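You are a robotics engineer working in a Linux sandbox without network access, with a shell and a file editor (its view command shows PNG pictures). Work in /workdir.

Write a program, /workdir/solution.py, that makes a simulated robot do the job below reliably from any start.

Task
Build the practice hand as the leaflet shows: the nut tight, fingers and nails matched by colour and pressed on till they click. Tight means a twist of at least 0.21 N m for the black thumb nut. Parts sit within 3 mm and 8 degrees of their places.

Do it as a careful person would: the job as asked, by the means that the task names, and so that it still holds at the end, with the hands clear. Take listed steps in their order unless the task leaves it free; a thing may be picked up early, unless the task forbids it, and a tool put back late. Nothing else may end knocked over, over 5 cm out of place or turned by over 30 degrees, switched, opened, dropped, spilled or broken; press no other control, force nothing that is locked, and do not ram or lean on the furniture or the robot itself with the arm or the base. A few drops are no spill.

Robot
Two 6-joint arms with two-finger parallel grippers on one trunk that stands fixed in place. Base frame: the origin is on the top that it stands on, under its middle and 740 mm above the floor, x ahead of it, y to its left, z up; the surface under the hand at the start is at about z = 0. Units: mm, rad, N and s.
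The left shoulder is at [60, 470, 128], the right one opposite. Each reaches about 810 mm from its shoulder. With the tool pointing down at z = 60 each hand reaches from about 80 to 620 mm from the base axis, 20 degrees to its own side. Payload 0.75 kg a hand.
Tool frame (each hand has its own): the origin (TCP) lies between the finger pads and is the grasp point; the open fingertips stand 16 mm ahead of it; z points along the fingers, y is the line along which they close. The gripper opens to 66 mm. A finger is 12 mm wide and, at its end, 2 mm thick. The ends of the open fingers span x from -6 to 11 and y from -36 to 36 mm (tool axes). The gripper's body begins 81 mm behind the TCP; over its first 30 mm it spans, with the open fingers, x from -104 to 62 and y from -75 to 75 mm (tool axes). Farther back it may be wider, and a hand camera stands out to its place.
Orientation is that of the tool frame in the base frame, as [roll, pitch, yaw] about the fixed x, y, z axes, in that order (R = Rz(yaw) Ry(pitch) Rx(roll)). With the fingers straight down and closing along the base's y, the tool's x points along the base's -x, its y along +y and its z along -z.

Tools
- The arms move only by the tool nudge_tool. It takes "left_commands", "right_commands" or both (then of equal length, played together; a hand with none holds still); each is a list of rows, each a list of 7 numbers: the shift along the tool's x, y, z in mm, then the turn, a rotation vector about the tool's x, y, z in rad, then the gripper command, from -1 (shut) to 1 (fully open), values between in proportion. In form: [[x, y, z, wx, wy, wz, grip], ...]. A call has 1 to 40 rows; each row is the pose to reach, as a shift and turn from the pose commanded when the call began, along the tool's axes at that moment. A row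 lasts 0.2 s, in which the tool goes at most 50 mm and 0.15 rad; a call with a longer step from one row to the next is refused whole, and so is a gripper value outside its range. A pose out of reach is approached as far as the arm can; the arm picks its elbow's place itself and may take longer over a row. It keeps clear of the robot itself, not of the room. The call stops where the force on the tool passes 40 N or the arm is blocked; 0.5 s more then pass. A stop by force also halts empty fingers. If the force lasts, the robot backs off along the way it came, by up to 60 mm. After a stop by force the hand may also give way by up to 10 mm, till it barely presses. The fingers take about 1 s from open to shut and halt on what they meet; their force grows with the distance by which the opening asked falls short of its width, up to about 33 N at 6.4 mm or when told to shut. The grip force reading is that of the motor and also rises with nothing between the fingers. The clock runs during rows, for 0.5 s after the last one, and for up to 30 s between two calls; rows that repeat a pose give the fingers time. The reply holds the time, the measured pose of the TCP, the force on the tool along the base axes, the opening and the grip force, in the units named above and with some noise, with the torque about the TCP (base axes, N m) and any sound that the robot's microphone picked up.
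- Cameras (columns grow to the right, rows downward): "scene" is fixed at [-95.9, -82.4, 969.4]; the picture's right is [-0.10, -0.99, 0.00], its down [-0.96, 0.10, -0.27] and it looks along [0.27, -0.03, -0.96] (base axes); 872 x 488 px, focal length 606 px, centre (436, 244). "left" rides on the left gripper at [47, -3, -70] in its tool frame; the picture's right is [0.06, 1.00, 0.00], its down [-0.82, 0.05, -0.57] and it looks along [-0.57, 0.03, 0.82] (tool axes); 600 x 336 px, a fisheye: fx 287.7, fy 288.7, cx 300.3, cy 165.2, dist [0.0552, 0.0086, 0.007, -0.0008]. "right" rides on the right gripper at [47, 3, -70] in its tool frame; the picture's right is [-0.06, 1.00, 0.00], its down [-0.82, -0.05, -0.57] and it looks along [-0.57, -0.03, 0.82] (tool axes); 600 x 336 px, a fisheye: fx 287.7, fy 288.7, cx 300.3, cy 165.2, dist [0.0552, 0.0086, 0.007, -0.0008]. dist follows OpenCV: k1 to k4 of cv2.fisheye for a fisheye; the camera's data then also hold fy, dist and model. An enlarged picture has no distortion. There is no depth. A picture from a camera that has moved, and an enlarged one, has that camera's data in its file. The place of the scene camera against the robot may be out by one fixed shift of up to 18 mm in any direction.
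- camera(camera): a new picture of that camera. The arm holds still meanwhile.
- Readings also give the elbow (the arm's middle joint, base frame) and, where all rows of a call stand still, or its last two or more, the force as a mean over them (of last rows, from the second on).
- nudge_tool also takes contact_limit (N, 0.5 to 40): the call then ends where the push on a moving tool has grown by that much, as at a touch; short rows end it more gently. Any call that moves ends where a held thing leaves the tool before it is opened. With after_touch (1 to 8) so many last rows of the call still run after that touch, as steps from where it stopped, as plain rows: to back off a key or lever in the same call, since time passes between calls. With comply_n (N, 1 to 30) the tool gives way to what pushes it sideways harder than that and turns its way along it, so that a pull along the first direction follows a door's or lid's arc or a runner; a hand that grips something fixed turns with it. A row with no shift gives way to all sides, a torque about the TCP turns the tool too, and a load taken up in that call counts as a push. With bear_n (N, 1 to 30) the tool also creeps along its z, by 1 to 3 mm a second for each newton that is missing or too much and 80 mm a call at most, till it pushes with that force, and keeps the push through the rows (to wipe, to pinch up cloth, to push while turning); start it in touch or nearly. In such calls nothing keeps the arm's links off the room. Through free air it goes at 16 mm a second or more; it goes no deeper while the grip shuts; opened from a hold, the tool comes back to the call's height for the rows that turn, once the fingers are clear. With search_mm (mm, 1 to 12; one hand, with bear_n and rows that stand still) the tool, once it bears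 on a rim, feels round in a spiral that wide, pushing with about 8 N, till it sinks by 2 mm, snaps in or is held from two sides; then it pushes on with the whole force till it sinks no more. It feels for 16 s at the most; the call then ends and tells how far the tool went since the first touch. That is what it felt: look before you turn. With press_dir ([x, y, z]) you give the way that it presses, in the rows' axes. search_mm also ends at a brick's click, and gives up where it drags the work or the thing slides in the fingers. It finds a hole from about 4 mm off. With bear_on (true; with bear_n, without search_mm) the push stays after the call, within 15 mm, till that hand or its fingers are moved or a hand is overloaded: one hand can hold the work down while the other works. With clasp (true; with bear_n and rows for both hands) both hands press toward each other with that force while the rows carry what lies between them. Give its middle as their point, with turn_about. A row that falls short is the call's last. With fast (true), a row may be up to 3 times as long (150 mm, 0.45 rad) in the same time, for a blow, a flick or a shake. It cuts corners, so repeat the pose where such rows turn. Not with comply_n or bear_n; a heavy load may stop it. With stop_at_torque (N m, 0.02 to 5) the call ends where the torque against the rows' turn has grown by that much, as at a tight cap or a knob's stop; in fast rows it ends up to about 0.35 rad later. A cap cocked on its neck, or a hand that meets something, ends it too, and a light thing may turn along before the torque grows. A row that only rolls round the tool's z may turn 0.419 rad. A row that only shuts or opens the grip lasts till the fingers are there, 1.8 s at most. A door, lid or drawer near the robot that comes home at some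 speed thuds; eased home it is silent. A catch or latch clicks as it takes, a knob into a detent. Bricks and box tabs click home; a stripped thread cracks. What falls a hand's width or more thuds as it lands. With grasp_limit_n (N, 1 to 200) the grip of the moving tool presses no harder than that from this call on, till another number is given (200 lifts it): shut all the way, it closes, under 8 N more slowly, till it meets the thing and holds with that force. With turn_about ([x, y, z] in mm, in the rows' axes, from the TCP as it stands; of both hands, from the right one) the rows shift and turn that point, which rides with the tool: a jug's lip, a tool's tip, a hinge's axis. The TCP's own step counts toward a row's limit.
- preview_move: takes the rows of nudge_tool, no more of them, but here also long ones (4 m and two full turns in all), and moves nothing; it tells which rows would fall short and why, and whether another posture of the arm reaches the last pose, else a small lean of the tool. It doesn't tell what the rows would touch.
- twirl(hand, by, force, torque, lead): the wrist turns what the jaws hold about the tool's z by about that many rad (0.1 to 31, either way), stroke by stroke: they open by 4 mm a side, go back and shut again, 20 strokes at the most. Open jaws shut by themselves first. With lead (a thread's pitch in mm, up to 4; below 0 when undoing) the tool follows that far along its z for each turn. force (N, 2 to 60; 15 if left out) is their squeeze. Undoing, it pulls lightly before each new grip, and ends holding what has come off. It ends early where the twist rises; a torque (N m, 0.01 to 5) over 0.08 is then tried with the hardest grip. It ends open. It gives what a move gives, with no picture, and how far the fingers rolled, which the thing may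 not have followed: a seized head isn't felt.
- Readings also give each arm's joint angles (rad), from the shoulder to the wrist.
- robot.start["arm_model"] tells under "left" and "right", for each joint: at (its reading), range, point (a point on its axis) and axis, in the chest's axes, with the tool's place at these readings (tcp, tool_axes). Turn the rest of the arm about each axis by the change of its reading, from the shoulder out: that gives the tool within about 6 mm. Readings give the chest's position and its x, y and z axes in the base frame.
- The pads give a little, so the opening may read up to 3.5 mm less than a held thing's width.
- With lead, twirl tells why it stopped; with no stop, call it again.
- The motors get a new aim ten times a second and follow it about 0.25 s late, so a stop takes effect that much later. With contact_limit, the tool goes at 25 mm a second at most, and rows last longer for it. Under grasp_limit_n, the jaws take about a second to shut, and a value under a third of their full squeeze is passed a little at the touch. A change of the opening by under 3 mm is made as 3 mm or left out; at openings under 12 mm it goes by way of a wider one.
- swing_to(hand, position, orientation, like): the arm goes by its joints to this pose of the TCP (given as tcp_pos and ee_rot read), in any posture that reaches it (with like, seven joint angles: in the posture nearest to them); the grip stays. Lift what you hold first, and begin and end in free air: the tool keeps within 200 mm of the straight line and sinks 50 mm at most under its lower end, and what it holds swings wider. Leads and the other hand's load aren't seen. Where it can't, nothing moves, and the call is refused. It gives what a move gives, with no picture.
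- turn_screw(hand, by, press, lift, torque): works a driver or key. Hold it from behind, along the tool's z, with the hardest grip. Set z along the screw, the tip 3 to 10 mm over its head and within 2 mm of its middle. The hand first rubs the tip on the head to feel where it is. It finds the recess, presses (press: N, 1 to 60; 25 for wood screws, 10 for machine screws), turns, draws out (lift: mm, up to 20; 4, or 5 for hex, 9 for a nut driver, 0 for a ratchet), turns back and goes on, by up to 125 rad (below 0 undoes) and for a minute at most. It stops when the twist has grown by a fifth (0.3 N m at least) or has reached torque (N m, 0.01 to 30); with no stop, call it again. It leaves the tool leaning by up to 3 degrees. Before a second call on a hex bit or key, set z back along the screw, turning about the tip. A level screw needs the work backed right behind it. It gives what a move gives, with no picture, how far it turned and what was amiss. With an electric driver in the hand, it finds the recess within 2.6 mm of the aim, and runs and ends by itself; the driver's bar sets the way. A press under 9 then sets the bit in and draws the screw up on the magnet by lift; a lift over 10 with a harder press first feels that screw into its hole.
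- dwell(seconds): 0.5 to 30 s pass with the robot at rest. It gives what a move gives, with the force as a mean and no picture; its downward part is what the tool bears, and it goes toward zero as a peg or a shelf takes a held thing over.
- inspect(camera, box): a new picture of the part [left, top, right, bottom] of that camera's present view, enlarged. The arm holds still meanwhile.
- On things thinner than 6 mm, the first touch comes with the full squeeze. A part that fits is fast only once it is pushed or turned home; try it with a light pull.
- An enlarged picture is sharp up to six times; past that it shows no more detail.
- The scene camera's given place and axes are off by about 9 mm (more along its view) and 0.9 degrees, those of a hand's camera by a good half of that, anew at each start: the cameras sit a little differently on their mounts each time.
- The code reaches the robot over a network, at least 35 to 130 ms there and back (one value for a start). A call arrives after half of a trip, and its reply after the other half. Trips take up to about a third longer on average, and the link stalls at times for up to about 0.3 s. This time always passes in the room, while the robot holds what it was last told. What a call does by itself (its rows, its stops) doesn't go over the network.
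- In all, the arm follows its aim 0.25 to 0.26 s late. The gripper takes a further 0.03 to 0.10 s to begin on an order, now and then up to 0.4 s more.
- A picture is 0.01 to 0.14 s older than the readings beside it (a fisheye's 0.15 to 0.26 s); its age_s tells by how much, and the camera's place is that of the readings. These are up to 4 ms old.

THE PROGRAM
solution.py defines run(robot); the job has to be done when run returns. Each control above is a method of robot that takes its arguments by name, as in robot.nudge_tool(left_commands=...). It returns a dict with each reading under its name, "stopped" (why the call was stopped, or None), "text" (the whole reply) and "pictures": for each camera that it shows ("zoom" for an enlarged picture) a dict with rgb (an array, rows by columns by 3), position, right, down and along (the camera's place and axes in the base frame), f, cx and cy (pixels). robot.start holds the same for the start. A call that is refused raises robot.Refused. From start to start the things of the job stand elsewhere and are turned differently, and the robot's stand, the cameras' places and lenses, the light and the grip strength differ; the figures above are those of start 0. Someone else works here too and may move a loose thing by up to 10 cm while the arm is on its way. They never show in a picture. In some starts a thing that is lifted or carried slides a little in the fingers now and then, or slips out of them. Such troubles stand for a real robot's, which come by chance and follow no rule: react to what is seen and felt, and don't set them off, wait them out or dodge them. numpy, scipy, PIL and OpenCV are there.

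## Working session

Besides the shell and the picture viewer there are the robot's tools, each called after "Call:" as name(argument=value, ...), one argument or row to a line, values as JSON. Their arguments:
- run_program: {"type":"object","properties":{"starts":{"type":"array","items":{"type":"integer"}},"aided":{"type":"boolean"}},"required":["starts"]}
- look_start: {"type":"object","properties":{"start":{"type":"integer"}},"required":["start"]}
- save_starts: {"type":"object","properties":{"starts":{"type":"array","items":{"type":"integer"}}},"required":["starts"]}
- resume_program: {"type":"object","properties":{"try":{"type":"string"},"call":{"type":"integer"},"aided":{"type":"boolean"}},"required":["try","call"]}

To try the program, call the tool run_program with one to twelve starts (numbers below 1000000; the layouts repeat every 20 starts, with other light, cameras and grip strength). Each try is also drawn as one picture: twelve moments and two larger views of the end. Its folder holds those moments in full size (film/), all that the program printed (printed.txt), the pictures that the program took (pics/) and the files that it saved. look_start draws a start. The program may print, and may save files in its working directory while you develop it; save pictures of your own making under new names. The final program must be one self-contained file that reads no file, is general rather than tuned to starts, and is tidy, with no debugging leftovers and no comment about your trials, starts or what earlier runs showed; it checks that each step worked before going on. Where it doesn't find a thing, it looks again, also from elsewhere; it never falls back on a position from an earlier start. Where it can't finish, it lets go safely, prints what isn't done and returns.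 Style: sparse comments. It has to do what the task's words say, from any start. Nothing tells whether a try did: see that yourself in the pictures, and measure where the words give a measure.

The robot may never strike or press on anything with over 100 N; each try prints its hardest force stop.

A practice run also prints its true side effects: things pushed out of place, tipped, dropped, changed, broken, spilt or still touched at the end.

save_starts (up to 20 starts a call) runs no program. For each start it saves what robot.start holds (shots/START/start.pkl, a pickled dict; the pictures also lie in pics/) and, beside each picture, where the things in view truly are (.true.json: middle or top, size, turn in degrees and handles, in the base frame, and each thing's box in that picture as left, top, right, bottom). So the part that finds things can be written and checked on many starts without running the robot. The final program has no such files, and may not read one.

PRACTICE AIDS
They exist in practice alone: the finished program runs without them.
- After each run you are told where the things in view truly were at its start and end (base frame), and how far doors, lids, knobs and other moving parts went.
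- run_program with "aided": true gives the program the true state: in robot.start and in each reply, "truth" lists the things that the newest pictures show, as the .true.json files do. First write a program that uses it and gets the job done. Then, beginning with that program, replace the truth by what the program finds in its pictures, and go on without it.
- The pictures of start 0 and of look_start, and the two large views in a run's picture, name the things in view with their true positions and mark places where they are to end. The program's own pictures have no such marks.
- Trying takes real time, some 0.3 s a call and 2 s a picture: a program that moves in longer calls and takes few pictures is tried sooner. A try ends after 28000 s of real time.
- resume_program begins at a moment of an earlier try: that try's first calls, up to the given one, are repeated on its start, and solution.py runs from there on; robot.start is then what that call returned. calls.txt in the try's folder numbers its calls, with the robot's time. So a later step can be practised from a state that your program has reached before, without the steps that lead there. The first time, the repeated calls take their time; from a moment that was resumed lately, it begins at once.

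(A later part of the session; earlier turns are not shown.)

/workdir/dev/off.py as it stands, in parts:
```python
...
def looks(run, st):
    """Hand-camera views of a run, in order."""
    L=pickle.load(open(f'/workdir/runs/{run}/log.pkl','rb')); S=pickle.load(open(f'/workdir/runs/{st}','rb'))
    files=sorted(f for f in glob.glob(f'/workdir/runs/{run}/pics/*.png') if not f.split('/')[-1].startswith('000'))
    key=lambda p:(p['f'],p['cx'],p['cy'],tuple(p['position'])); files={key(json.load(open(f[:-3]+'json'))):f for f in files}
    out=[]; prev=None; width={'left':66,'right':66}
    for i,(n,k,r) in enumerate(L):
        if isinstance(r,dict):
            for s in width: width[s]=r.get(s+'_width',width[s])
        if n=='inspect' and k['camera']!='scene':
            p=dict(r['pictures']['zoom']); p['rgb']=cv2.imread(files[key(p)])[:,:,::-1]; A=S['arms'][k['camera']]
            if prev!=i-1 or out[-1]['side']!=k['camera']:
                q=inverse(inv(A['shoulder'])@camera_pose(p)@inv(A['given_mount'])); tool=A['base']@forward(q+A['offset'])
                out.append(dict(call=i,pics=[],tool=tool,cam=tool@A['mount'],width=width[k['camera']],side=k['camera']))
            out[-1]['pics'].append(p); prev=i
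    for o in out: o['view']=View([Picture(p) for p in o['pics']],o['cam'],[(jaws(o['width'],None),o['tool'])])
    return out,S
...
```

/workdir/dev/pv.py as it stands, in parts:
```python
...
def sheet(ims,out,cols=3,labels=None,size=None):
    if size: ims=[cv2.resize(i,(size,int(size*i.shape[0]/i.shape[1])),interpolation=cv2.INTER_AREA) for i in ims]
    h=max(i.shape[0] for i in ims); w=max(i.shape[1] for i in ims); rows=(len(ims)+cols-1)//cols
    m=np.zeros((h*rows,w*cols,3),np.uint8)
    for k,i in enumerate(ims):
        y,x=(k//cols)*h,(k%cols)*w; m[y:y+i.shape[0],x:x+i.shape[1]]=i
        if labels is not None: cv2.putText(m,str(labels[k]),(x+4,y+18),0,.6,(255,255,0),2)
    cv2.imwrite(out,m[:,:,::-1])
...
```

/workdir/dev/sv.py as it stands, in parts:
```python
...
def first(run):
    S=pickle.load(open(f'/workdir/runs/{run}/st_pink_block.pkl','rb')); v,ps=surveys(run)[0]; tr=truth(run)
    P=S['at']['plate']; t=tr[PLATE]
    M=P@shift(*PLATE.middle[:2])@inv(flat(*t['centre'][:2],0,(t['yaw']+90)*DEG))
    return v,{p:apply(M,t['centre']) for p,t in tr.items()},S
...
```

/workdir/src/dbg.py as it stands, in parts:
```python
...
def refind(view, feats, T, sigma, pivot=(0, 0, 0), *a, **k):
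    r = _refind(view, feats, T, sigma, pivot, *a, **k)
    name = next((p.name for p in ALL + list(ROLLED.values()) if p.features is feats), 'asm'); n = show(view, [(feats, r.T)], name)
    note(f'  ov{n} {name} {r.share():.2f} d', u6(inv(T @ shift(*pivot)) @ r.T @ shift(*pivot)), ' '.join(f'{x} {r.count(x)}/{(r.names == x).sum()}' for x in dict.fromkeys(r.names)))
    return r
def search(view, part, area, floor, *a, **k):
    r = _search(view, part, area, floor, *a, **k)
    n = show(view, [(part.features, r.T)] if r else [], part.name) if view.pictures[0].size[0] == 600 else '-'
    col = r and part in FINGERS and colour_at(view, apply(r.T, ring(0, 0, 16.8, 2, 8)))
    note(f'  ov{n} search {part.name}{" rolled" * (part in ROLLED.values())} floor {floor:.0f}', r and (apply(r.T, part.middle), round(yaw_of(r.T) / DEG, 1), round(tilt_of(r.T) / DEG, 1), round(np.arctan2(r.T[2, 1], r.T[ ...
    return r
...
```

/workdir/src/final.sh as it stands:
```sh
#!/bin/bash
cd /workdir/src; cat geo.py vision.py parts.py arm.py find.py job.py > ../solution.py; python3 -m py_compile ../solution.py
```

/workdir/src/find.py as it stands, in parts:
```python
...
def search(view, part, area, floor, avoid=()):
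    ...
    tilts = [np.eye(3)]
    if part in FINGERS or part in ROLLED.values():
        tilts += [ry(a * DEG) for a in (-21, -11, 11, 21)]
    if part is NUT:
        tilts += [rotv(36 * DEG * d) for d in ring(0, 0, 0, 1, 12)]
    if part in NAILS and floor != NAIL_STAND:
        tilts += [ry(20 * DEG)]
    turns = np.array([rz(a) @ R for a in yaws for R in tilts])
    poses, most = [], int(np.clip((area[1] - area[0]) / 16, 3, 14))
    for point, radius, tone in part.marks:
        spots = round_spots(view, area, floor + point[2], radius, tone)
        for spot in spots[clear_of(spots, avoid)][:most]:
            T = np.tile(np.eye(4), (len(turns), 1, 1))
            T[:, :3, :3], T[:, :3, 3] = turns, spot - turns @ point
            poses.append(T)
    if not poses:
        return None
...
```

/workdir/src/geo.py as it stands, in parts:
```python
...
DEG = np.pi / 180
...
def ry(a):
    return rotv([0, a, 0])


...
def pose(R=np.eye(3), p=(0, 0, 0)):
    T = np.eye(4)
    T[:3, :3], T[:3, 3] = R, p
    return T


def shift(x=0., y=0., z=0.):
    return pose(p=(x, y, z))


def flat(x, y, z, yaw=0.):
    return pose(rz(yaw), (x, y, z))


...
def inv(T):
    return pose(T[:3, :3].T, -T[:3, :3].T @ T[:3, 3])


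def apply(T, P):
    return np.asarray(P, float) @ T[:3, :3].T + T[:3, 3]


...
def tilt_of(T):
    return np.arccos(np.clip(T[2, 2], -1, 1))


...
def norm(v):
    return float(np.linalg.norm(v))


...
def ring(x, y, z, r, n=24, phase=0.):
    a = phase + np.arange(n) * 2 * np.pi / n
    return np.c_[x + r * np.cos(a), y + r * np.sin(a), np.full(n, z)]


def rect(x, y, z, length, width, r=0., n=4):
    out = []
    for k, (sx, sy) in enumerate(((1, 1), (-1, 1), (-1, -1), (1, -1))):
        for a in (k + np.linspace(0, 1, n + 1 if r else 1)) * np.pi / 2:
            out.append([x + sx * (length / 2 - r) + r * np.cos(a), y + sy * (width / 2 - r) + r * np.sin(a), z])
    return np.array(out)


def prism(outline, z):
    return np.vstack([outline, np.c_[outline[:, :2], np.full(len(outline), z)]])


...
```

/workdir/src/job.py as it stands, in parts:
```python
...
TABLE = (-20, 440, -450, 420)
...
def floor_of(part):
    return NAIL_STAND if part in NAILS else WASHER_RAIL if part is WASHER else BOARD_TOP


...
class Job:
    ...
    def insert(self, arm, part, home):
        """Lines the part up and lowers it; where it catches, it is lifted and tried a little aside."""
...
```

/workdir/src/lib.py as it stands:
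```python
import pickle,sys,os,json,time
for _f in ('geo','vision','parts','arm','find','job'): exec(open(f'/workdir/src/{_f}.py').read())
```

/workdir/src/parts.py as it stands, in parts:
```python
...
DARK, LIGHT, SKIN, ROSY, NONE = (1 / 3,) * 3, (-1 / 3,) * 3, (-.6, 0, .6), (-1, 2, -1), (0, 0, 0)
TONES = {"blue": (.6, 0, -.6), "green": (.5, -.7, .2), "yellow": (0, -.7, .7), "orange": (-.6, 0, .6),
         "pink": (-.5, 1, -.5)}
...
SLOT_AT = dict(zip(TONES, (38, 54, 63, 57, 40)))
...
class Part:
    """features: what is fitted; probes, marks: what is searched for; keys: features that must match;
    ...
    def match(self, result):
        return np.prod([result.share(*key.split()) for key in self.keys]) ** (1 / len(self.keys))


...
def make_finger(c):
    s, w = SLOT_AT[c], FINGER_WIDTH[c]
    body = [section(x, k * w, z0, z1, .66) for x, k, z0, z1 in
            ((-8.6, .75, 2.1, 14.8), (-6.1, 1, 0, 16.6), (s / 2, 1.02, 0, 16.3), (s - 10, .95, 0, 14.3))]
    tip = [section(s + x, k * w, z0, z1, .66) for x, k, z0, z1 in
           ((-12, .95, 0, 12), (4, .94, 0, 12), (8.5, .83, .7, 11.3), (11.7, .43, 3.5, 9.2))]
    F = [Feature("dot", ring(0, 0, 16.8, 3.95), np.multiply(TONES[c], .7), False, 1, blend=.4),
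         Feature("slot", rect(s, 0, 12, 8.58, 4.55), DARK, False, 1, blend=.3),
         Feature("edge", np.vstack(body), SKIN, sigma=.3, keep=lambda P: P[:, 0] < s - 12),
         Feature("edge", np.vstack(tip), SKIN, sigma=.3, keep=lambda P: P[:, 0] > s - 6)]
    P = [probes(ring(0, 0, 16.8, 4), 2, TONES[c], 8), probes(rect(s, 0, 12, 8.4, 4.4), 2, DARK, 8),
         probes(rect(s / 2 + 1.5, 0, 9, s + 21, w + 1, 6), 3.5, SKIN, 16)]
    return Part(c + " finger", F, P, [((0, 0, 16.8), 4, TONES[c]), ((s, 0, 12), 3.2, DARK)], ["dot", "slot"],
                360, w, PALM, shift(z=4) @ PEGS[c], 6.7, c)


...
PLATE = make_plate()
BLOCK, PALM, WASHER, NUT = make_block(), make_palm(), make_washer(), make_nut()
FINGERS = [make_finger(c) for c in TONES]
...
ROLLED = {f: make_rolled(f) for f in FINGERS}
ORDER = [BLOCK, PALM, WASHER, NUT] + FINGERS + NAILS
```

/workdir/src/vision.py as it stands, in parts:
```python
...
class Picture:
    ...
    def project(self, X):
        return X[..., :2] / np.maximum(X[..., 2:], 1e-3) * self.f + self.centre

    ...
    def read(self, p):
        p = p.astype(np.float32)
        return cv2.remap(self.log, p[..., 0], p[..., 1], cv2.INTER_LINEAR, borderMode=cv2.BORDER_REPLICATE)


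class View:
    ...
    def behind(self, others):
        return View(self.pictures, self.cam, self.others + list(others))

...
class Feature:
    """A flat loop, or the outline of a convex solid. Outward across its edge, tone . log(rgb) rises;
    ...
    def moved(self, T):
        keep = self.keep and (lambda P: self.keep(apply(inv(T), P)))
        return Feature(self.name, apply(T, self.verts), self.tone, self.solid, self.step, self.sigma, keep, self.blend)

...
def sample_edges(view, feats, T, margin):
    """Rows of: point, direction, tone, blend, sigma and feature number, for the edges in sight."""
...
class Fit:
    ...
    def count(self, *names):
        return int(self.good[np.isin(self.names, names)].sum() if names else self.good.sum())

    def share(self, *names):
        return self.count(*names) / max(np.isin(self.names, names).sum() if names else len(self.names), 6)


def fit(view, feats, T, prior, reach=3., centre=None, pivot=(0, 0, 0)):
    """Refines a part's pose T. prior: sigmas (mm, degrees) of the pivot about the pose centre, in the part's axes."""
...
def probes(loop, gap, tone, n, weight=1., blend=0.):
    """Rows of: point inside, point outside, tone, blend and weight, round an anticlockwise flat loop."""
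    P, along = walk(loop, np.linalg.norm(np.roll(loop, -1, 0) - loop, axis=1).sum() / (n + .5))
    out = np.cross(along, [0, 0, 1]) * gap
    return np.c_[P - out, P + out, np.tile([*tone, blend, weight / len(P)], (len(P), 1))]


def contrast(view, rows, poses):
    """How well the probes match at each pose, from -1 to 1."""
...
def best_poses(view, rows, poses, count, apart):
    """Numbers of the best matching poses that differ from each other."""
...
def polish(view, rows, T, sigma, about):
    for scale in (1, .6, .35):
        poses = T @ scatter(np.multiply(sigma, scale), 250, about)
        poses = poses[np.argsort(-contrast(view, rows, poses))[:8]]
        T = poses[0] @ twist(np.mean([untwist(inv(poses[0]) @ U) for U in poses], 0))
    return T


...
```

```bash
cd /workdir/dev; cat > gf3.py <<'E'
exec(open('/workdir/dev/sv.py').read().split("if __name__")[0])
RUNS=[r.split('/')[-2] for r in sorted(glob.glob('/workdir/runs/05[78]_*/st_pink_block.pkl'))]
mode=sys.argv[1]
if mode!='old':
    for f in FINGERS: f.keys=['dot slot','edge']
if mode=='glare':
    for f in FINGERS:
        s=SLOT_AT[f.colour]; f.probes[8:16,6:9]*=.5; f.probes[8:16,9]=.7
        f.marks=f.marks+[((s,0,12),3.2,LIGHT)]
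for run in RUNS:
    v,tr,S=first(run); out=[]
    for p in FINGERS:
        t0=time.time(); r=search(v,p,TABLE,8)
        e=r and norm((apply(r.T,p.middle)-tr[p])[:2])
        out.append((f'{p.match(r):.2f} e{e:3.0f} t{tilt_of(r.T)/DEG:2.0f} '+' '.join(f'{r.share(k):.1f}' for k in ('dot','slot','edge')) if r else 'None'.ljust(25)))
    print(run[2:],' | '.join(out),flush=True)
E
(python3 gf3.py new > /tmp/new.txt &  python3 gf3.py glare > /tmp/glare.txt; wait); cat /tmp/new.txt; echo; cat /tmp/glare.txt
```

```text
7_start20 1.00 e  5 t 0 1.0 1.0 1.0 | 0.98 e  3 t 0 0.9 1.0 1.0 | 0.98 e  2 t 0 1.0 0.9 1.0 | 1.00 e  2 t 0 1.0 1.0 1.0 | 1.00 e  4 t 0 1.0 1.0 1.0
7_start22 1.00 e  3 t 0 1.0 1.0 1.0 | 0.91 e  1 t 0 1.0 1.0 0.8 | 0.74 e  5 t 0 0.5 1.0 0.7 | 1.00 e  1 t 0 1.0 1.0 1.0 | 1.00 e  2 t 0 1.0 1.0 1.0
7_start24 1.00 e  2 t 0 1.0 1.0 1.0 | 0.66 e  1 t12 1.0 1.0 0.4 | 0.88 e  1 t 0 0.5 1.0 1.0 | 0.99 e  3 t 0 1.0 1.0 1.0 | 1.00 e  2 t 0 1.0 1.0 1.0
7_start25 1.00 e  3 t 0 1.0 1.0 1.0 | 0.83 e  2 t15 0.9 1.0 0.7 | 0.84 e  3 t 0 0.4 1.0 1.0 | 1.00 e  2 t 0 1.0 1.0 1.0 | 1.00 e  2 t 0 1.0 1.0 1.0
7_start30 1.00 e  2 t 0 1.0 1.0 1.0 | 0.92 e  2 t 0 1.0 1.0 0.9 | 0.90 e  2 t 0 0.6 1.0 1.0 | 0.92 e  2 t 0 0.7 1.0 1.0 | 1.00 e  2 t 0 1.0 1.0 1.0
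7_start33 1.00 e  3 t 0 1.0 1.0 1.0 | 0.98 e  2 t 0 0.9 1.0 1.0 | 0.88 e  3 t 0 0.5 1.0 1.0 | 1.00 e  2 t 0 1.0 1.0 1.0 | 1.00 e  3 t 0 1.0 1.0 1.0
7_start35 1.00 e  3 t 0 1.0 1.0 1.0 | 0.94 e  2 t 0 0.8 1.0 1.0 | 0.85 e  3 t 0 0.4 1.0 1.0 | 0.94 e  2 t 0 0.8 1.0 1.0 | 1.00 e  1 t 0 1.0 1.0 1.0
7_start36 1.00 e  3 t 0 1.0 1.0 1.0 | 0.91 e  1 t 0 1.0 1.0 0.8 | 0.47 e297 t20 0.3 0.5 0.5 | 1.00 e  3 t 0 1.0 1.0 1.0 | 1.00 e  3 t 0 1.0 1.0 1.0
7_start37 1.00 e  2 t 0 1.0 1.0 1.0 | 1.00 e  3 t 0 1.0 1.0 1.0 | 0.99 e  2 t 0 1.0 1.0 1.0 | 1.00 e  3 t 0 1.0 1.0 1.0 | 1.00 e  3 t 0 1.0 1.0 1.0
7_start39 1.00 e  2 t 0 1.0 1.0 1.0 | 0.96 e  4 t 0 0.8 1.0 1.0 | 1.00 e  2 t 0 1.0 1.0 1.0 | 0.95 e  2 t 0 0.8 1.0 1.0 | 1.00 e  3 t 0 1.0 1.0 1.0
7_start56 1.00 e  2 t 0 1.0 1.0 1.0 | 0.98 e  1 t 0 1.0 1.0 1.0 | None                      | 1.00 e  1 t 0 1.0 1.0 1.0 | 1.00 e  2 t 0 1.0 1.0 1.0
8_start21 1.00 e  2 t 0 1.0 1.0 1.0 | 0.96 e  4 t 0 0.8 1.0 1.0 | 1.00 e  3 t 0 1.0 1.0 1.0 | 1.00 e  4 t 0 1.0 1.0 1.0 | 1.00 e  2 t 0 1.0 1.0 1.0
8_start23 1.00 e  1 t 0 1.0 1.0 1.0 | None                      | 1.00 e  2 t 0 1.0 1.0 1.0 | 0.91 e  1 t 0 0.6 1.0 1.0 | 0.96 e  1 t 0 0.8 1.0 1.0
8_start26 0.95 e  3 t 0 0.9 1.0 0.9 | 1.00 e  3 t 0 1.0 1.0 1.0 | 1.00 e  3 t 0 1.0 1.0 1.0 | 1.00 e  4 t 0 1.0 1.0 1.0 | 1.00 e  4 t 0 1.0 1.0 1.0
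8_start27 0.93 e  5 t 0 0.8 1.0 0.9 | 1.00 e  9 t 0 1.0 1.0 1.0 | 0.97 e  8 t 0 0.9 1.0 1.0 | 0.98 e  7 t 0 1.0 1.0 1.0 | 0.98 e  7 t 0 1.0 1.0 1.0
8_start28 1.00 e  2 t 0 1.0 1.0 1.0 | 1.00 e  1 t 0 1.0 1.0 1.0 | 0.99 e  3 t 0 1.0 1.0 1.0 | 1.00 e  2 t 0 1.0 1.0 1.0 | 1.00 e  1 t 0 1.0 1.0 1.0
8_start31 1.00 e  3 t 0 1.0 1.0 1.0 | 0.88 e  2 t 0 1.0 1.0 0.8 | 0.99 e  3 t 0 1.0 1.0 1.0 | 1.00 e  1 t 0 1.0 1.0 1.0 | 1.00 e  2 t 0 1.0 1.0 1.0
8_start32 1.00 e  2 t 0 1.0 1.0 1.0 | 0.96 e  2 t 0 0.8 1.0 1.0 | 1.00 e  2 t 0 1.0 1.0 1.0 | 0.99 e  2 t 0 1.0 1.0 1.0 | 1.00 e  2 t 0 1.0 1.0 1.0
8_start34 1.00 e  2 t 0 1.0 1.0 1.0 | 0.86 e  2 t 0 1.0 1.0 0.7 | 0.99 e  2 t 0 1.0 1.0 1.0 | 1.00 e  2 t 0 1.0 1.0 1.0 | 1.00 e  3 t 0 1.0 1.0 1.0
8_start38 1.00 e  2 t 0 1.0 1.0 1.0 | 0.93 e  2 t11 1.0 1.0 0.9 | 1.00 e  3 t 0 1.0 1.0 1.0 | 1.00 e  4 t 0 1.0 1.0 1.0 | 1.00 e  3 t 0 1.0 1.0 1.0
8_start49 1.00 e  3 t 0 1.0 1.0 1.0 | 0.96 e  2 t 0 0.8 1.0 1.0 | 1.00 e  2 t 0 1.0 1.0 1.0 | 1.00 e  2 t 0 1.0 1.0 1.0 | 1.00 e  1 t 0 1.0 1.0 1.0
8_start59 1.00 e  1 t 0 1.0 1.0 1.0 | None                      | 1.00 e  2 t 0 1.0 1.0 1.0 | 0.87 e  1 t 0 0.5 1.0 1.0 | 0.95 e  2 t 0 0.8 1.0 1.0
8_start69 0.99 e  3 t 0 1.0 1.0 1.0 | 1.00 e  2 t 0 1.0 1.0 1.0 | 0.99 e  3 t 0 1.0 1.0 1.0 | 1.00 e  2 t 0 1.0 1.0 1.0 | 1.00 e  2 t 0 1.0 1.0 1.0

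7_start20 1.00 e  5 t 0 1.0 1.0 1.0 | 0.96 e  3 t 0 0.8 1.0 1.0 | 0.98 e  2 t 0 1.0 0.9 1.0 | 1.00 e  2 t 0 1.0 1.0 1.0 | 1.00 e  1 t 0 1.0 1.0 1.0
7_start22 1.00 e  4 t 0 1.0 1.0 1.0 | 0.91 e  1 t 0 1.0 1.0 0.8 | 0.75 e  5 t 0 0.6 1.0 0.7 | 1.00 e  1 t 0 1.0 1.0 1.0 | 1.00 e  3 t 0 1.0 1.0 1.0
7_start24 1.00 e  2 t 0 1.0 1.0 1.0 | 0.64 e  2 t12 1.0 1.0 0.4 | 0.86 e  3 t 0 0.5 1.0 1.0 | 0.99 e  3 t 0 1.0 1.0 1.0 | 1.00 e  2 t 0 1.0 1.0 1.0
7_start25 1.00 e  2 t 0 1.0 1.0 1.0 | 0.85 e  1 t14 1.0 1.0 0.7 | 0.85 e  3 t 0 0.5 0.9 1.0 | 1.00 e  2 t 0 1.0 1.0 1.0 | 1.00 e  2 t 0 1.0 1.0 1.0
7_start30 1.00 e  2 t 0 1.0 1.0 1.0 | 0.92 e  2 t 0 1.0 1.0 0.9 | 0.89 e  2 t 0 0.6 1.0 1.0 | 0.93 e  1 t 0 0.8 1.0 1.0 | 1.00 e  2 t 0 1.0 1.0 1.0
7_start33 1.00 e  3 t 0 1.0 1.0 1.0 | 0.97 e  2 t 0 0.9 1.0 1.0 | 0.88 e  3 t 0 0.5 1.0 1.0 | 1.00 e  2 t 0 1.0 1.0 1.0 | 1.00 e  3 t 0 1.0 1.0 1.0
7_start35 1.00 e  3 t 0 1.0 1.0 1.0 | 0.93 e  3 t 0 0.7 1.0 1.0 | 0.86 e  4 t 0 0.5 1.0 1.0 | 0.94 e  2 t 0 0.8 1.0 1.0 | 1.00 e  2 t 0 1.0 1.0 1.0
7_start36 1.00 e  3 t 0 1.0 1.0 1.0 | 0.91 e  1 t 0 1.0 1.0 0.8 | 0.47 e296 t20 0.3 0.5 0.5 | 1.00 e  2 t 0 1.0 1.0 1.0 | 1.00 e  3 t 0 1.0 1.0 1.0
7_start37 1.00 e  2 t 0 1.0 1.0 1.0 | 1.00 e  3 t 0 1.0 1.0 1.0 | 1.00 e  2 t 0 1.0 1.0 1.0 | 1.00 e  3 t 0 1.0 1.0 1.0 | 1.00 e  2 t 0 1.0 1.0 1.0
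7_start39 1.00 e  2 t 0 1.0 1.0 1.0 | 0.96 e  4 t 0 0.8 1.0 1.0 | 1.00 e  2 t 0 1.0 1.0 1.0 | 0.95 e  2 t 0 0.8 1.0 1.0 | 1.00 e  3 t 0 1.0 1.0 1.0
7_start56 1.00 e  2 t 0 1.0 1.0 1.0 | 0.98 e  1 t 0 1.0 1.0 1.0 | None                      | 1.00 e  1 t 0 1.0 1.0 1.0 | 1.00 e  2 t 0 1.0 1.0 1.0
8_start21 1.00 e  2 t 0 1.0 1.0 1.0 | 0.96 e  3 t 0 0.8 1.0 1.0 | 1.00 e  2 t 0 1.0 1.0 1.0 | 1.00 e  4 t 0 1.0 1.0 1.0 | 1.00 e  2 t 0 1.0 1.0 1.0
8_start23 1.00 e  1 t 0 1.0 1.0 1.0 | None                      | 1.00 e  2 t 0 1.0 1.0 1.0 | 0.91 e  1 t 0 0.6 1.0 1.0 | 0.96 e  1 t 0 0.8 1.0 1.0
8_start26 0.96 e  3 t 0 0.9 1.0 1.0 | 1.00 e  4 t 0 1.0 1.0 1.0 | 1.00 e  3 t 0 1.0 1.0 1.0 | 1.00 e  4 t 0 1.0 1.0 1.0 | 1.00 e  4 t 0 1.0 1.0 1.0
8_start27 0.93 e  6 t 0 0.8 1.0 0.9 | 1.00 e  9 t 0 1.0 1.0 1.0 | 0.97 e  9 t 0 0.9 1.0 1.0 | 0.98 e  7 t 0 1.0 1.0 1.0 | 0.98 e  6 t 0 1.0 1.0 1.0
8_start28 1.00 e  2 t 0 1.0 1.0 1.0 | 1.00 e  2 t 0 1.0 1.0 1.0 | 0.98 e  3 t 0 1.0 1.0 1.0 | 1.00 e  2 t 0 1.0 1.0 1.0 | 1.00 e  2 t 0 1.0 1.0 1.0
8_start31 1.00 e  3 t 0 1.0 1.0 1.0 | 0.86 e  2 t 0 1.0 1.0 0.7 | 0.99 e  3 t 0 1.0 1.0 1.0 | 1.00 e  1 t 0 1.0 1.0 1.0 | 1.00 e  2 t 0 1.0 1.0 1.0
8_start32 1.00 e  2 t 0 1.0 1.0 1.0 | 0.96 e  2 t 0 0.8 1.0 1.0 | 1.00 e  1 t 0 1.0 1.0 1.0 | 0.99 e  2 t 0 1.0 1.0 1.0 | 1.00 e  2 t 0 1.0 1.0 1.0
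8_start34 1.00 e  2 t 0 1.0 1.0 1.0 | 0.85 e  3 t 0 1.0 1.0 0.7 | 0.98 e  2 t 0 1.0 0.9 1.0 | 1.00 e  2 t 0 1.0 1.0 1.0 | 1.00 e  3 t 0 1.0 1.0 1.0
8_start38 1.00 e  2 t 0 1.0 1.0 1.0 | 0.92 e  1 t11 1.0 1.0 0.9 | 1.00 e  2 t 0 1.0 1.0 1.0 | 1.00 e  5 t 0 1.0 1.0 1.0 | 1.00 e  4 t 0 1.0 1.0 1.0
8_start49 1.00 e  3 t 0 1.0 1.0 1.0 | 0.96 e  2 t 0 0.8 1.0 1.0 | 1.00 e  2 t 0 1.0 1.0 1.0 | 1.00 e  1 t 0 1.0 1.0 1.0 | 1.00 e  1 t 0 1.0 1.0 1.0
8_start59 1.00 e  1 t 0 1.0 1.0 1.0 | None                      | 1.00 e  2 t 0 1.0 1.0 1.0 | 0.87 e  1 t 0 0.5 1.0 1.0 | 0.95 e  2 t 0 0.8 1.0 1.0
8_start69 0.99 e  3 t 0 1.0 1.0 1.0 | 1.00 e  2 t 0 1.0 1.0 1.0 | 0.98 e  3 t 0 0.9 1.0 1.0 | 1.00 e  1 t 0 1.0 1.0 1.0 | 1.00 e  2 t 0 1.0 1.0 1.0
```

```bash
cd /workdir/dev; cat > gf4.py <<'E'
exec(open('/workdir/dev/sv.py').read().split("if __name__")[0])
for run in ('058_start59','058_start23'):
  v,tr,S=first(run)
  for mode in ('ends','ends+blend'):
    f=make_finger('green'); FINGERS.append(f); f.keys=['dot slot','edge']
    f.marks=f.marks+ROLLED[FINGERS[1]].marks[int(sys.argv[1]):][:1]
    if 'blend' in mode: f.probes[8:16,6:9]*=.5; f.probes[8:16,9]=.7
    t0=time.time(); r=search(v,f,TABLE,8)
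    print(run,mode,r and (norm((apply(r.T,f.middle)-tr[FINGERS[1]])[:2]),tilt_of(r.T)/DEG,f.match(r),[r.share(k) for k in ('dot','slot','edge')]),time.time()-t0)
    x,y=tr[FINGERS[1]][:2]; r=search(v,f,(x-40,x+40,y-60,y+60),8)
    print('  local',r and (norm((apply(r.T,f.middle)-tr[FINGERS[1]])[:2]),tilt_of(r.T)/DEG,f.match(r),[r.share(k) for k in ('dot','slot','edge')]))
E
python3 gf4.py 0; python3 gf4.py 1
```

```text
058_start59 ends None 1.1383845806121826
  local (2.562831381312944, np.float64(19.26888499846854), np.float64(0.6309798675237894), [np.float64(1.0), np.float64(0.19230769230769232), np.float64(0.6864406779661016)])
058_start59 ends+blend None 1.0924818515777588
  local (2.1794145320493348, np.float64(0.07536775947102567), np.float64(0.7211102550927979), [np.float64(1.0), np.float64(0.07692307692307693), np.float64(1.0)])
058_start23 ends None 1.1719858646392822
  local (1.3367014296990023, np.float64(0.12853574121630104), np.float64(0.8602325267042626), [np.float64(0.875), np.float64(0.6153846153846154), np.float64(1.0)])
058_start23 ends+blend None 1.165562391281128
  local (1.310580102379113, np.float64(0.13280498008511743), np.float64(0.8602325267042626), [np.float64(0.875), np.float64(0.6153846153846154), np.float64(1.0)])
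058_start59 ends None 1.0805492401123047
  local (2.562831381312944, np.float64(19.26888499846854), np.float64(0.6309798675237894), [np.float64(1.0), np.float64(0.19230769230769232), np.float64(0.6864406779661016)])
058_start59 ends+blend None 1.0857830047607422
  local (2.21164315332969, np.float64(0.08602509054855506), np.float64(0.7211102550927979), [np.float64(1.0), np.float64(0.07692307692307693), np.float64(1.0)])
058_start23 ends None 1.135711908340454
  local (1.3367014296990023, np.float64(0.12853574121630104), np.float64(0.8602325267042626), [np.float64(0.875), np.float64(0.6153846153846154), np.float64(1.0)])
058_start23 ends+blend None 1.1566100120544434
  local (1.310580102379113, np.float64(0.13280498008511743), np.float64(0.8602325267042626), [np.float64(0.875), np.float64(0.6153846153846154), np.float64(1.0)])
```

```bash
cd /workdir/src; python3 - <<'E'
import re
s=open('parts.py').read()
s=s.replace('''probes(rect(s, 0, 12, 8.4, 4.4), 2, DARK, 8),
         probes''','''probes(rect(s, 0, 12, 8.4, 4.4), 2, np.multiply(DARK, .5), 8, blend=.7),
         probes''')
s=s.replace('''((s, 0, 12), 3.2, DARK)], ["dot", "slot"],''','''((s, 0, 12), 3.2, DARK)], ["dot slot", "edge"],''')
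open('parts.py','w').write(s)
s=open('find.py').read()
s=s.replace("int(np.clip((area[1] - area[0]) / 16, 3, 14))","max(int((area[1] - area[0]) / 14), 3)")
open('find.py','w').write(s)
E
cd ../dev; cat > gf5.py <<'E'
exec(open('/workdir/dev/sv.py').read().split("if __name__")[0])
RUNS=[r.split('/')[-2] for r in sorted(glob.glob(f'/workdir/runs/05{sys.argv[1]}_*/st_pink_block.pkl'))]
for run in RUNS:
    v,tr,S=first(run); out=[]; t0=time.time()
    for p in ORDER:
        r=search(v,p,TABLE,floor_of(p))
        e=r and p in tr and norm((apply(r.T,p.middle)-tr[p])[:2])
        out.append((f'{p.match(r):.2f} e{e:<3.0f}' if r else 'None'.ljust(9)))
    print(run[2:],'|'.join(out),round(time.time()-t0),flush=True)
E
(python3 gf5.py 7 > /tmp/a.txt &  python3 gf5.py 8 > /tmp/b.txt; wait); cat /tmp/a.txt /tmp/b.txt
```

```text
7_start20 1.00 e2  |1.00 e2  |1.00 e3  |0.87 e1  |1.00 e3  |0.98 e2  |0.98 e2  |1.00 e2  |1.00 e1  |0.98 e1  |0.99 e2  |0.99 e1  |1.00 e2  |1.00 e2   7
7_start22 0.99 e1  |0.96 e3  |0.99 e2  |0.82 e2  |1.00 e1  |0.91 e1  |0.74 e6  |1.00 e1  |1.00 e3  |1.00 e2  |0.99 e2  |0.99 e2  |1.00 e0  |1.00 e1   7
7_start24 0.99 e2  |1.00 e1  |1.00 e1  |0.46 e369|1.00 e3  |0.65 e3  |0.86 e2  |1.00 e2  |1.00 e4  |0.98 e1  |0.97 e3  |0.94 e3  |0.98 e3  |1.00 e2   7
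7_start25 1.00 e1  |0.96 e3  |1.00 e2  |0.85 e0  |1.00 e3  |0.84 e1  |0.84 e3  |1.00 e2  |1.00 e2  |0.94 e2  |0.99 e2  |1.00 e0  |1.00 e0  |1.00 e1   7
7_start30 0.94 e1  |0.96 e1  |1.00 e1  |0.85 e1  |1.00 e2  |0.92 e2  |0.89 e2  |0.93 e1  |1.00 e2  |0.89 e2  |0.87 e4  |0.89 e1  |0.93 e1  |1.00 e1   6
7_start33 1.00 e2  |0.97 e1  |1.00 e2  |1.00 e2  |1.00 e3  |0.97 e2  |0.89 e3  |1.00 e2  |1.00 e3  |0.92 e4  |1.00 e1  |0.97 e2  |1.00 e3  |1.00 e4   6
7_start35 1.00 e1  |0.99 e1  |1.00 e2  |0.78 e1  |1.00 e2  |0.93 e3  |0.85 e3  |0.94 e2  |1.00 e1  |0.90 e4  |0.92 e2  |0.87 e1  |0.89 e1  |0.92 e3   6
7_start36 1.00 e1  |0.97 e1  |1.00 e2  |0.84 e0  |1.00 e3  |0.91 e1  |0.51 e292|1.00 e2  |1.00 e3  |1.00 e0  |1.00 e2  |1.00 e1  |1.00 e0  |1.00 e2   6
7_start37 0.97 e2  |0.99 e3  |0.99 e2  |0.84 e0  |1.00 e2  |1.00 e2  |1.00 e2  |1.00 e3  |1.00 e2  |1.00 e1  |1.00 e3  |1.00 e4  |1.00 e2  |1.00 e1   6
7_start39 1.00 e0  |1.00 e1  |1.00 e1  |0.89 e0  |1.00 e2  |0.96 e4  |1.00 e2  |0.95 e2  |1.00 e3  |0.98 e2  |0.91 e1  |1.00 e0  |0.89 e1  |1.00 e1   6
7_start56 0.99 e2  |0.97 e1  |1.00 e2  |0.78 e1  |1.00 e2  |0.98 e1  |None     |1.00 e1  |1.00 e2  |0.94 e1  |1.00 e3  |0.99 e2  |1.00 e1  |1.00 e1   7
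8_start21 1.00 e1  |1.00 e2  |0.97 e2  |0.83 e0  |1.00 e2  |0.96 e3  |1.00 e2  |1.00 e4  |1.00 e2  |1.00 e2  |1.00 e4  |1.00 e3  |1.00 e2  |0.97 e2   7
8_start23 1.00 e1  |0.98 e1  |1.00 e1  |0.86 e1  |1.00 e1  |None     |1.00 e2  |0.91 e1  |0.96 e1  |1.00 e1  |1.00 e3  |1.00 e3  |0.94 e1  |1.00 e1   7
8_start26 None     |0.84 e233|0.57 e416|0.47 e307|0.97 e10 |1.00 e3  |1.00 e3  |1.00 e4  |1.00 e3  |0.97 e6  |0.91 e8  |0.97 e4  |0.99 e5  |0.98 e4   8
8_start27 1.00 e2  |0.57 e3  |0.51 e219|0.92 e2  |0.92 e6  |1.00 e9  |0.97 e8  |0.98 e7  |0.98 e6  |1.00 e1  |0.99 e4  |0.94 e4  |0.99 e5  |1.00 e2   9
8_start28 0.97 e2  |0.97 e1  |1.00 e2  |0.91 e1  |1.00 e2  |1.00 e2  |0.99 e2  |1.00 e2  |1.00 e2  |1.00 e4  |0.97 e3  |0.99 e5  |0.94 e4  |1.00 e3   5
8_start31 1.00 e2  |0.97 e1  |1.00 e2  |0.99 e2  |1.00 e3  |0.87 e2  |0.99 e3  |1.00 e1  |1.00 e2  |0.92 e2  |1.00 e2  |0.95 e1  |1.00 e2  |1.00 e3   6
8_start32 1.00 e3  |1.00 e4  |1.00 e1  |0.86 e2  |1.00 e2  |0.96 e3  |1.00 e2  |0.99 e2  |1.00 e3  |0.97 e2  |0.98 e2  |1.00 e3  |0.94 e2  |1.00 e4   6
8_start34 0.97 e2  |0.97 e2  |1.00 e2  |0.85 e3  |1.00 e2  |0.87 e2  |0.99 e3  |1.00 e2  |1.00 e3  |0.99 e2  |0.99 e2  |0.97 e2  |0.97 e4  |1.00 e3   6
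8_start38 1.00 e2  |0.99 e2  |0.98 e2  |0.87 e2  |1.00 e2  |0.92 e1  |1.00 e2  |1.00 e4  |1.00 e3  |1.00 e3  |1.00 e6  |1.00 e5  |1.00 e4  |0.99 e3   7
8_start49 1.00 e1  |0.99 e1  |1.00 e3  |0.93 e1  |1.00 e3  |0.96 e3  |1.00 e2  |1.00 e2  |1.00 e1  |1.00 e3  |1.00 e1  |1.00 e1  |1.00 e2  |1.00 e2   6
8_start59 1.00 e0  |0.99 e1  |1.00 e1  |0.89 e0  |1.00 e1  |None     |1.00 e2  |0.87 e1  |0.95 e2  |0.91 e1  |0.80 e2  |0.92 e1  |0.84 e1  |0.95 e1   6
8_start69 None     |0.89 e212|0.66 e194|1.00 e1  |0.99 e3  |1.00 e2  |0.99 e3  |1.00 e1  |1.00 e2  |1.00 e3  |0.98 e4  |1.00 e3  |0.99 e3  |1.00 e7   7
```

```bash
cd /workdir/runs; for r in 058_start26 058_start69 058_start27; do grep -E "search|^plate|EXC|==|^pick " $r/notes.txt | head -24 | cut -c1-150; cat $r/printed.txt; done
```

```text
plate [328.37 -29.52   0.     0.     0.    -0.76]
  ov- search pink block floor 8 None
  ov- search palm floor 8 (array([330.16, 210.31,  18.76]), -93.5, 0.3, 0, 0.99, False)
  ov- search washer floor 16 (array([ 347.09, -298.72,   18.66]), -4.8, 7.0, 1, 0.57, False)
  ov- search washer floor 8 (array([ 355.83, -296.09,    9.05]), -4.1, 7.7, 2, 0.54, False)
  ov- search thumb nut floor 8 (array([180.25, 110.14,  13.01]), 0.9, 0.1, 0, 0.93, False)
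  ov- search blue finger floor 8 (array([ 302.34, -184.29,   10.48]), -90.7, 0.2, 0, 1.0, 'blue')
  ov- search green finger floor 8 (array([ 143.23, -191.54,   13.26]), -90.6, 0.1, 0, 1.0, 'green')
  ov- search yellow finger floor 8 (array([ 351.61, -199.04,   13.78]), -90.7, 0.1, 0, 0.98, 'yellow')
  ov- search orange finger floor 8 (array([ 195.48, -193.71,   13.19]), -90.5, 0.2, 0, 1.0, 'orange')
  ov- search pink finger floor 8 (array([ 246.64, -186.53,   14.74]), -90.7, 0.2, 0, 1.0, 'pink')
  ov- search blue nail floor 22 (array([ 195.64, -285.78,   19.79]), -90.6, 0.2, 0, 0.98, False)
  ov- search green nail floor 22 (array([ 349.88, -289.09,   22.93]), -91.6, 0.3, 0, 0.91, False)
  ov- search yellow nail floor 22 (array([ 246.65, -287.03,   21.58]), -90.9, 0.1, 0, 0.97, False)
  ov- search orange nail floor 22 (array([ 299.43, -287.46,   20.95]), -90.7, 0.1, 0, 0.98, False)
  ov- search pink nail floor 22 (array([ 142.2 , -285.58,   21.45]), -90.5, 0.1, 0, 0.98, False)
== pink_block call 36 cpu 15 wall 109 [-0.31 -0.24  0.62  0.24 -0.03  0.3 ] [ 0.12  0.44 -0.29  0.31  0.13  0.02]
  ov- search pink block floor 8 None
  ov1 search pink block floor 8 None
  ov2 search pink block floor 18 None
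  ov3 search pink block floor 54 None
  ov4 search pink block floor 8 None
  ov5 search pink block floor 18 None
  ov6 search pink block floor 54 None
The practice hand is built.
plate [298.18 -56.76   0.     0.     0.    -0.08]
  ov- search pink block floor 8 None
  ov- search palm floor 8 (array([257.8 , 163.24,  20.66]), -0.1, 0.1, 0, 1.0, False)
  ov- search washer floor 16 (array([ 164.03, -300.55,   18.74]), 0.8, 8.6, 8, 0.59, False)
  ov- search washer floor 8 (array([ 114.9, -209.5,    8.8]), -17.5, 4.4, -2, 0.5, False)
  ov- search thumb nut floor 8 (array([146.47,  78.04,  15.86]), 1.1, 0.1, 0, 1.0, False)
  ov- search blue finger floor 8 (array([ 268.82, -217.01,   15.1 ]), -90.3, 0.2, 0, 1.0, 'blue')
  ov- search green finger floor 8 (array([ 112.31, -224.43,   15.6 ]), -90.2, 0.1, 0, 1.0, 'green')
  ov- search yellow finger floor 8 (array([ 320.99, -229.66,   14.93]), -90.3, 0.3, 0, 0.94, 'yellow')
  ov- search orange finger floor 8 (array([ 164.33, -225.64,   15.88]), -90.1, 0.2, 0, 1.0, 'orange')
  ov- search pink finger floor 8 (array([ 216.12, -216.38,   16.76]), -90.2, 0.2, 0, 1.0, 'pink')
  ov- search blue nail floor 22 (array([ 165.03, -320.94,   21.4 ]), -87.6, 7.1, -6, 1.0, False)
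  ov- search green nail floor 22 (array([ 319.51, -315.38,   26.34]), -86.9, 7.2, -5, 0.98, False)
  ov- search yellow nail floor 22 (array([ 215.86, -315.6 ,   25.88]), -85.4, 10.6, -9, 1.0, False)
  ov- search orange nail floor 22 (array([ 267.18, -314.14,   27.31]), -87.1, 5.9, -3, 0.99, False)
  ov- search pink nail floor 22 (array([ 113.51, -326.08,   16.86]), -89.4, 0.5, 0, 0.98, False)
== pink_block call 35 cpu 14 wall 98 [-0.29 -0.3   0.64  0.16 -0.03  0.  ] [-0.05  0.34 -0.15  0.16  0.16  0.31]
  ov- search pink block floor 8 None
  ov1 search pink block floor 8 (array([ 95.28, 236.37,  17.52]), 114.1, 0.1, 0, 0.98, False)
  ov2 search pink block floor 7 (array([ 94.75, 236.91,  19.  ]), 114.3, 0.3, 0, 0.97, False)
== palm call 86 cpu 17 wall 196 [-0.26 -0.27  0.56  0.15 -0.15 -0.  ] [-0.05  0.34 -0.15  0.16  0.16  0.31]
  ov11 search palm floor 10 (array([257.98, 162.48,  19.12]), -0.0, 0.2, 0, 0.98, False)
== washer call 143 cpu 20 wall 314 [-0.24 -0.31  0.57  0.18 -0.14  0.09] [-0.05  0.34 -0.15  0.16  0.16  0.31]
  ov- search washer floor 16 (array([ 198.9 , -113.53,   17.25]), -4.3, 15.2, 12, 0.66, False)
The practice hand is built.
plate [332.79 -36.8    0.     0.     0.     0.19]
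  ov- search pink block floor 8 (array([133.43, 234.36,  16.61]), -172.6, 0.1, 0, 1.0, False)
  ov- search palm floor 8 (array([291.71, 192.37,  18.46]), -169.6, 0.2, 0, 0.57, False)
  ov- search washer floor 16 None
  ov- search washer floor 8 (array([426.42, 154.07,  10.1 ]), -5.0, 9.6, 9, 0.5, False)
  ov- search thumb nut floor 8 (array([166.25,  92.71,  14.92]), 29.6, 0.1, 0, 0.91, False)
  ov- search blue finger floor 8 (array([ 306.07, -199.17,   13.67]), -90.5, 0.2, 0, 0.89, 'blue')
  ov- search green finger floor 8 (array([ 134.46, -227.12,   10.  ]), 69.0, 0.4, 0, 1.0, 'green')
  ov- search yellow finger floor 8 (array([ 359.63, -213.26,   12.25]), -90.4, 0.4, 0, 0.96, 'yellow')
  ov- search orange finger floor 8 (array([ 202.27, -210.32,   12.61]), -90.0, 0.2, 0, 1.0, 'orange')
  ov- search pink finger floor 8 (array([ 253.92, -200.63,   13.51]), -90.1, 0.2, 0, 1.0, 'pink')
  ov- search blue nail floor 22 (array([ 197.81, -294.14,   27.61]), -86.2, 5.6, -4, 1.0, False)
  ov- search green nail floor 22 (array([ 353.68, -294.29,   27.04]), -85.9, 5.9, -4, 0.99, False)
  ov- search yellow nail floor 22 (array([ 250.14, -294.85,   27.01]), -84.8, 6.9, -5, 0.95, False)
  ov- search orange nail floor 22 (array([ 301.75, -294.38,   27.18]), -86.0, 5.1, -3, 0.99, False)
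  ov- search pink nail floor 22 (array([ 149.53, -301.82,   21.91]), -87.5, 3.4, -2, 1.0, False)
== pink_block call 34 cpu 16 wall 108 [ 0.38 -0.03  0.37  0.1  -0.37 -0.09] [-0.19 -0.09 -0.02  0.25  0.23  0.22]
  ov1 search pink block floor 7 (array([131.06, 235.94,  17.76]), -172.9, 0.1, 0, 0.97, False)
== palm call 105 cpu 19 wall 282 [ 0.37 -0.19  0.47  0.19 -0.24  0.08] [-0.19 -0.09 -0.02  0.25  0.23  0.22]
  ov- search palm floor 8 (array([292.29, 191.89,  17.97]), -169.6, 0.2, 0, 0.57, False)
  ov14 search palm floor 8 None
  ov15 search palm floor 18 None
  ov16 search palm floor 54 None
  ov17 search palm floor 8 None
Once more: the blue finger has shifted in the jaws.
The practice hand is built.
```

```bash
cd /workdir/dev; sed -i "s/files=sorted(f for f in glob.glob(f'\/workdir\/runs\/{run}\/pics\/\*.png') if not f.split('\/')\[-1\].startswith('000'))/files=sorted((f for f in glob.glob(f'\/workdir\/runs\/{run}\/pics\/*.png') if not f.split('\/')[-1].startswith('000')),key=lambda f:int(f.split('\/')[-1].split('_')[0]))/" off.py; grep -n "files=sorted" off.py; cat > lw.py <<'E'
exec(open('/workdir/dev/off.py').read())
sys.path.insert(0,'/workdir/dev'); from pv import sheet
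L,S=looks('058_start28','058_start28/st_end.pkl'); plate=S['at']['plate']
print([(o['call'],o['side'],len(o['pics'])) for o in L if 160<o['call']<215])
steel=TONES['blue']
F=[Feature("edge", prism(ring(0, 0, 2, 11, 36), 0), np.multiply(steel,.5), step=1.2, blend=.8)]
rim=ring(0,0,1,11,24); rim=rim[rim[:,0]<1]
P=[np.c_[rim,rim+[0,0,d],np.tile([*steel,.3,1/len(rim)],(len(rim),1))] for d in (-2.5,2.5)]
LEAN=Part('washer',F,P+[WASHER.probes[:12]],[],['edge'],0,22)
poses=np.array([flat(0,0,60,a*DEG)@pose(ry(t*DEG),(4+21*np.cos(t*DEG),u,0))@shift(-11) for a in range(0,360,8) for t in range(40,91,5) for u in range(-6,7,2)])
asm=[f.moved(T) for p,T in ((PLATE,np.eye(4)),(BLOCK,BLOCK.home),(PALM,PALM.home)) for f in p.features]
ims=[]
for o in L:
    if not 168<o['call']<200: continue
    v=o['view']; pl=refind(v,asm,plate,(4,4,4,1,1,1),(0,0,60)).T if o['side']=='right' and 0 else plate
    v=v.behind([(asm,pl)]); t0=time.time(); res=[]
    for k in best_poses(v,LEAN.probes,pl@poses,6,4):
        T=polish(v,LEAN.probes,pl@poses[k],(1.2,1.2,1.2,4,4,4),LEAN.middle)
        r=fit(v,F,T,(2,2,2,5,5,.1),1.5,pivot=LEAN.middle); res.append((r.share()*contrast(v,LEAN.probes,r.T[None])[0],r))
        print(o['call'],round(contrast(v,LEAN.probes,T[None])[0],2),round(contrast(v,LEAN.probes,r.T[None])[0],2),round(r.share(),2),r.count(),apply(inv(pl)@r.T,LEAN.middle),(inv(pl)@r.T)[:3,2])
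    r=max(res,key=lambda a:a[0])[1]; pic=v.pictures[0]
    im=np.ascontiguousarray(np.clip(np.exp(pic.log)-12,0,255).astype(np.uint8))
    for q in pic.project(apply(inv(v.cam)@r.T,sample_edges(v,F,r.T,.4)[:,:3])): cv2.circle(im,(int(q[0]),int(q[1])),1,(0,255,255),-1)
    ims.append(im); print(time.time()-t0)
sheet(ims,'/workdir/v/a.png',4,None,450)
E
python3 lw.py
```

```text
9:    files=sorted((f for f in glob.glob(f'/workdir/runs/{run}/pics/*.png') if not f.split('/')[-1].startswith('000')),key=lambda f:int(f.split('/')[-1].split('_')[0]))
31:    files=sorted((f for f in glob.glob(f'/workdir/runs/{run}/pics/*.png') if not f.split('/')[-1].startswith('000')),key=lambda f:int(f.split('/')[-1].split('_')[0]))
[(164, 'left', 3), (171, 'left', 3), (175, 'left', 3), (187, 'right', 1), (189, 'right', 1), (199, 'right', 1), (202, 'right', 1), (213, 'right', 1)]
171 0.71 0.63 0.68 38 [-3.07 -5.7  70.46] [ 0.02 -1.    0.06]
171 0.6 0.59 0.68 41 [-1.38 -5.95 70.16] [ 0.01 -1.    0.09]
171 0.7 0.64 0.71 40 [-1.3  -5.69 70.58] [ 0.02 -1.    0.06]
171 0.7 0.64 0.64 36 [-3.07 -5.7  70.56] [ 0.02 -1.    0.06]
171 0.71 0.63 0.73 41 [-4.16 -5.72 71.06] [ 0.03 -1.    0.06]
171 0.53 0.49 0.5 28 [ 5.49 -5.39 71.41] [ 0.05 -1.    0.06]
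0.14595770835876465
175 0.73 0.65 0.72 41 [-3.11 -5.82 69.41] [ 0.02 -1.    0.05]
175 0.63 0.58 0.72 43 [-1.02 -5.92 70.75] [ 0.01 -1.    0.08]
175 0.7 0.61 0.72 42 [-0.91 -5.71 71.53] [ 0.02 -1.    0.05]
175 0.62 0.62 0.73 44 [-3.1  -6.04 68.99] [ 0.02 -1.    0.08]
175 0.56 0.6 0.68 39 [-0.83 -5.64 72.43] [ 0.02 -1.    0.05]
175 0.51 0.49 0.59 34 [ 2.99 -5.57 71.93] [ 0.04 -1.    0.05]
0.14198946952819824
187 0.61 0.56 0.72 43 [-2.75 -4.95 71.24] [ 0.02 -1.    0.01]
187 0.52 0.48 0.52 31 [ 5.05 -4.82 72.32] [-0.1  -0.99 -0.06]
187 0.55 0.57 0.72 43 [-2.61 -4.88 70.61] [ 0.02 -1.    0.01]
187 0.47 0.49 0.48 29 [ 4.27 -5.54 74.45] [-0.12 -0.99 -0.03]
187 0.43 0.39 0.18 11 [ 0.28 -8.25 71.04] [-0.24 -0.93  0.26]
187 0.47 0.48 0.33 20 [-2.86 -6.66 72.08] [-0.   -0.99  0.17]
0.1250743865966797
189 0.67 0.59 0.89 50 [ 0.83 -5.15 71.16] [ 0.04 -1.    0.01]
189 0.63 0.53 0.98 55 [-3.28 -5.36 69.83] [ 0.02 -1.    0.02]
189 0.62 0.53 0.79 44 [ 2.98 -5.07 71.11] [ 0.05 -1.    0.01]
189 0.58 0.52 0.77 46 [-0.48 -5.39 71.37] [ 0.02 -1.    0.05]
189 0.57 0.57 0.72 43 [-0.4  -5.45 70.11] [ 0.02 -1.    0.05]
189 0.63 0.52 0.98 55 [-3.23 -5.32 70.86] [ 0.02 -1.    0.02]
0.12479496002197266
199 0.0 0.0 0.0 0 [12.58 -6.41 68.75] [0.69 0.02 0.73]
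199 0.0 0.0 0.0 0 [12.06 -0.06 67.74] [0.68 0.06 0.73]
199 0.0 0.0 0.0 0 [11.97  6.37 67.07] [ 0.64 -0.01  0.77]
199 0.0 0.0 0.0 0 [10.15 -4.92 69.07] [ 0.83 -0.    0.56]
199 0.0 0.0 0.0 0 [11.16  1.47 69.16] [ 0.81 -0.01  0.59]
199 0.0 0.0 0.0 0 [ 9.43  6.51 70.38] [ 0.87 -0.02  0.5 ]
0.09823131561279297
```

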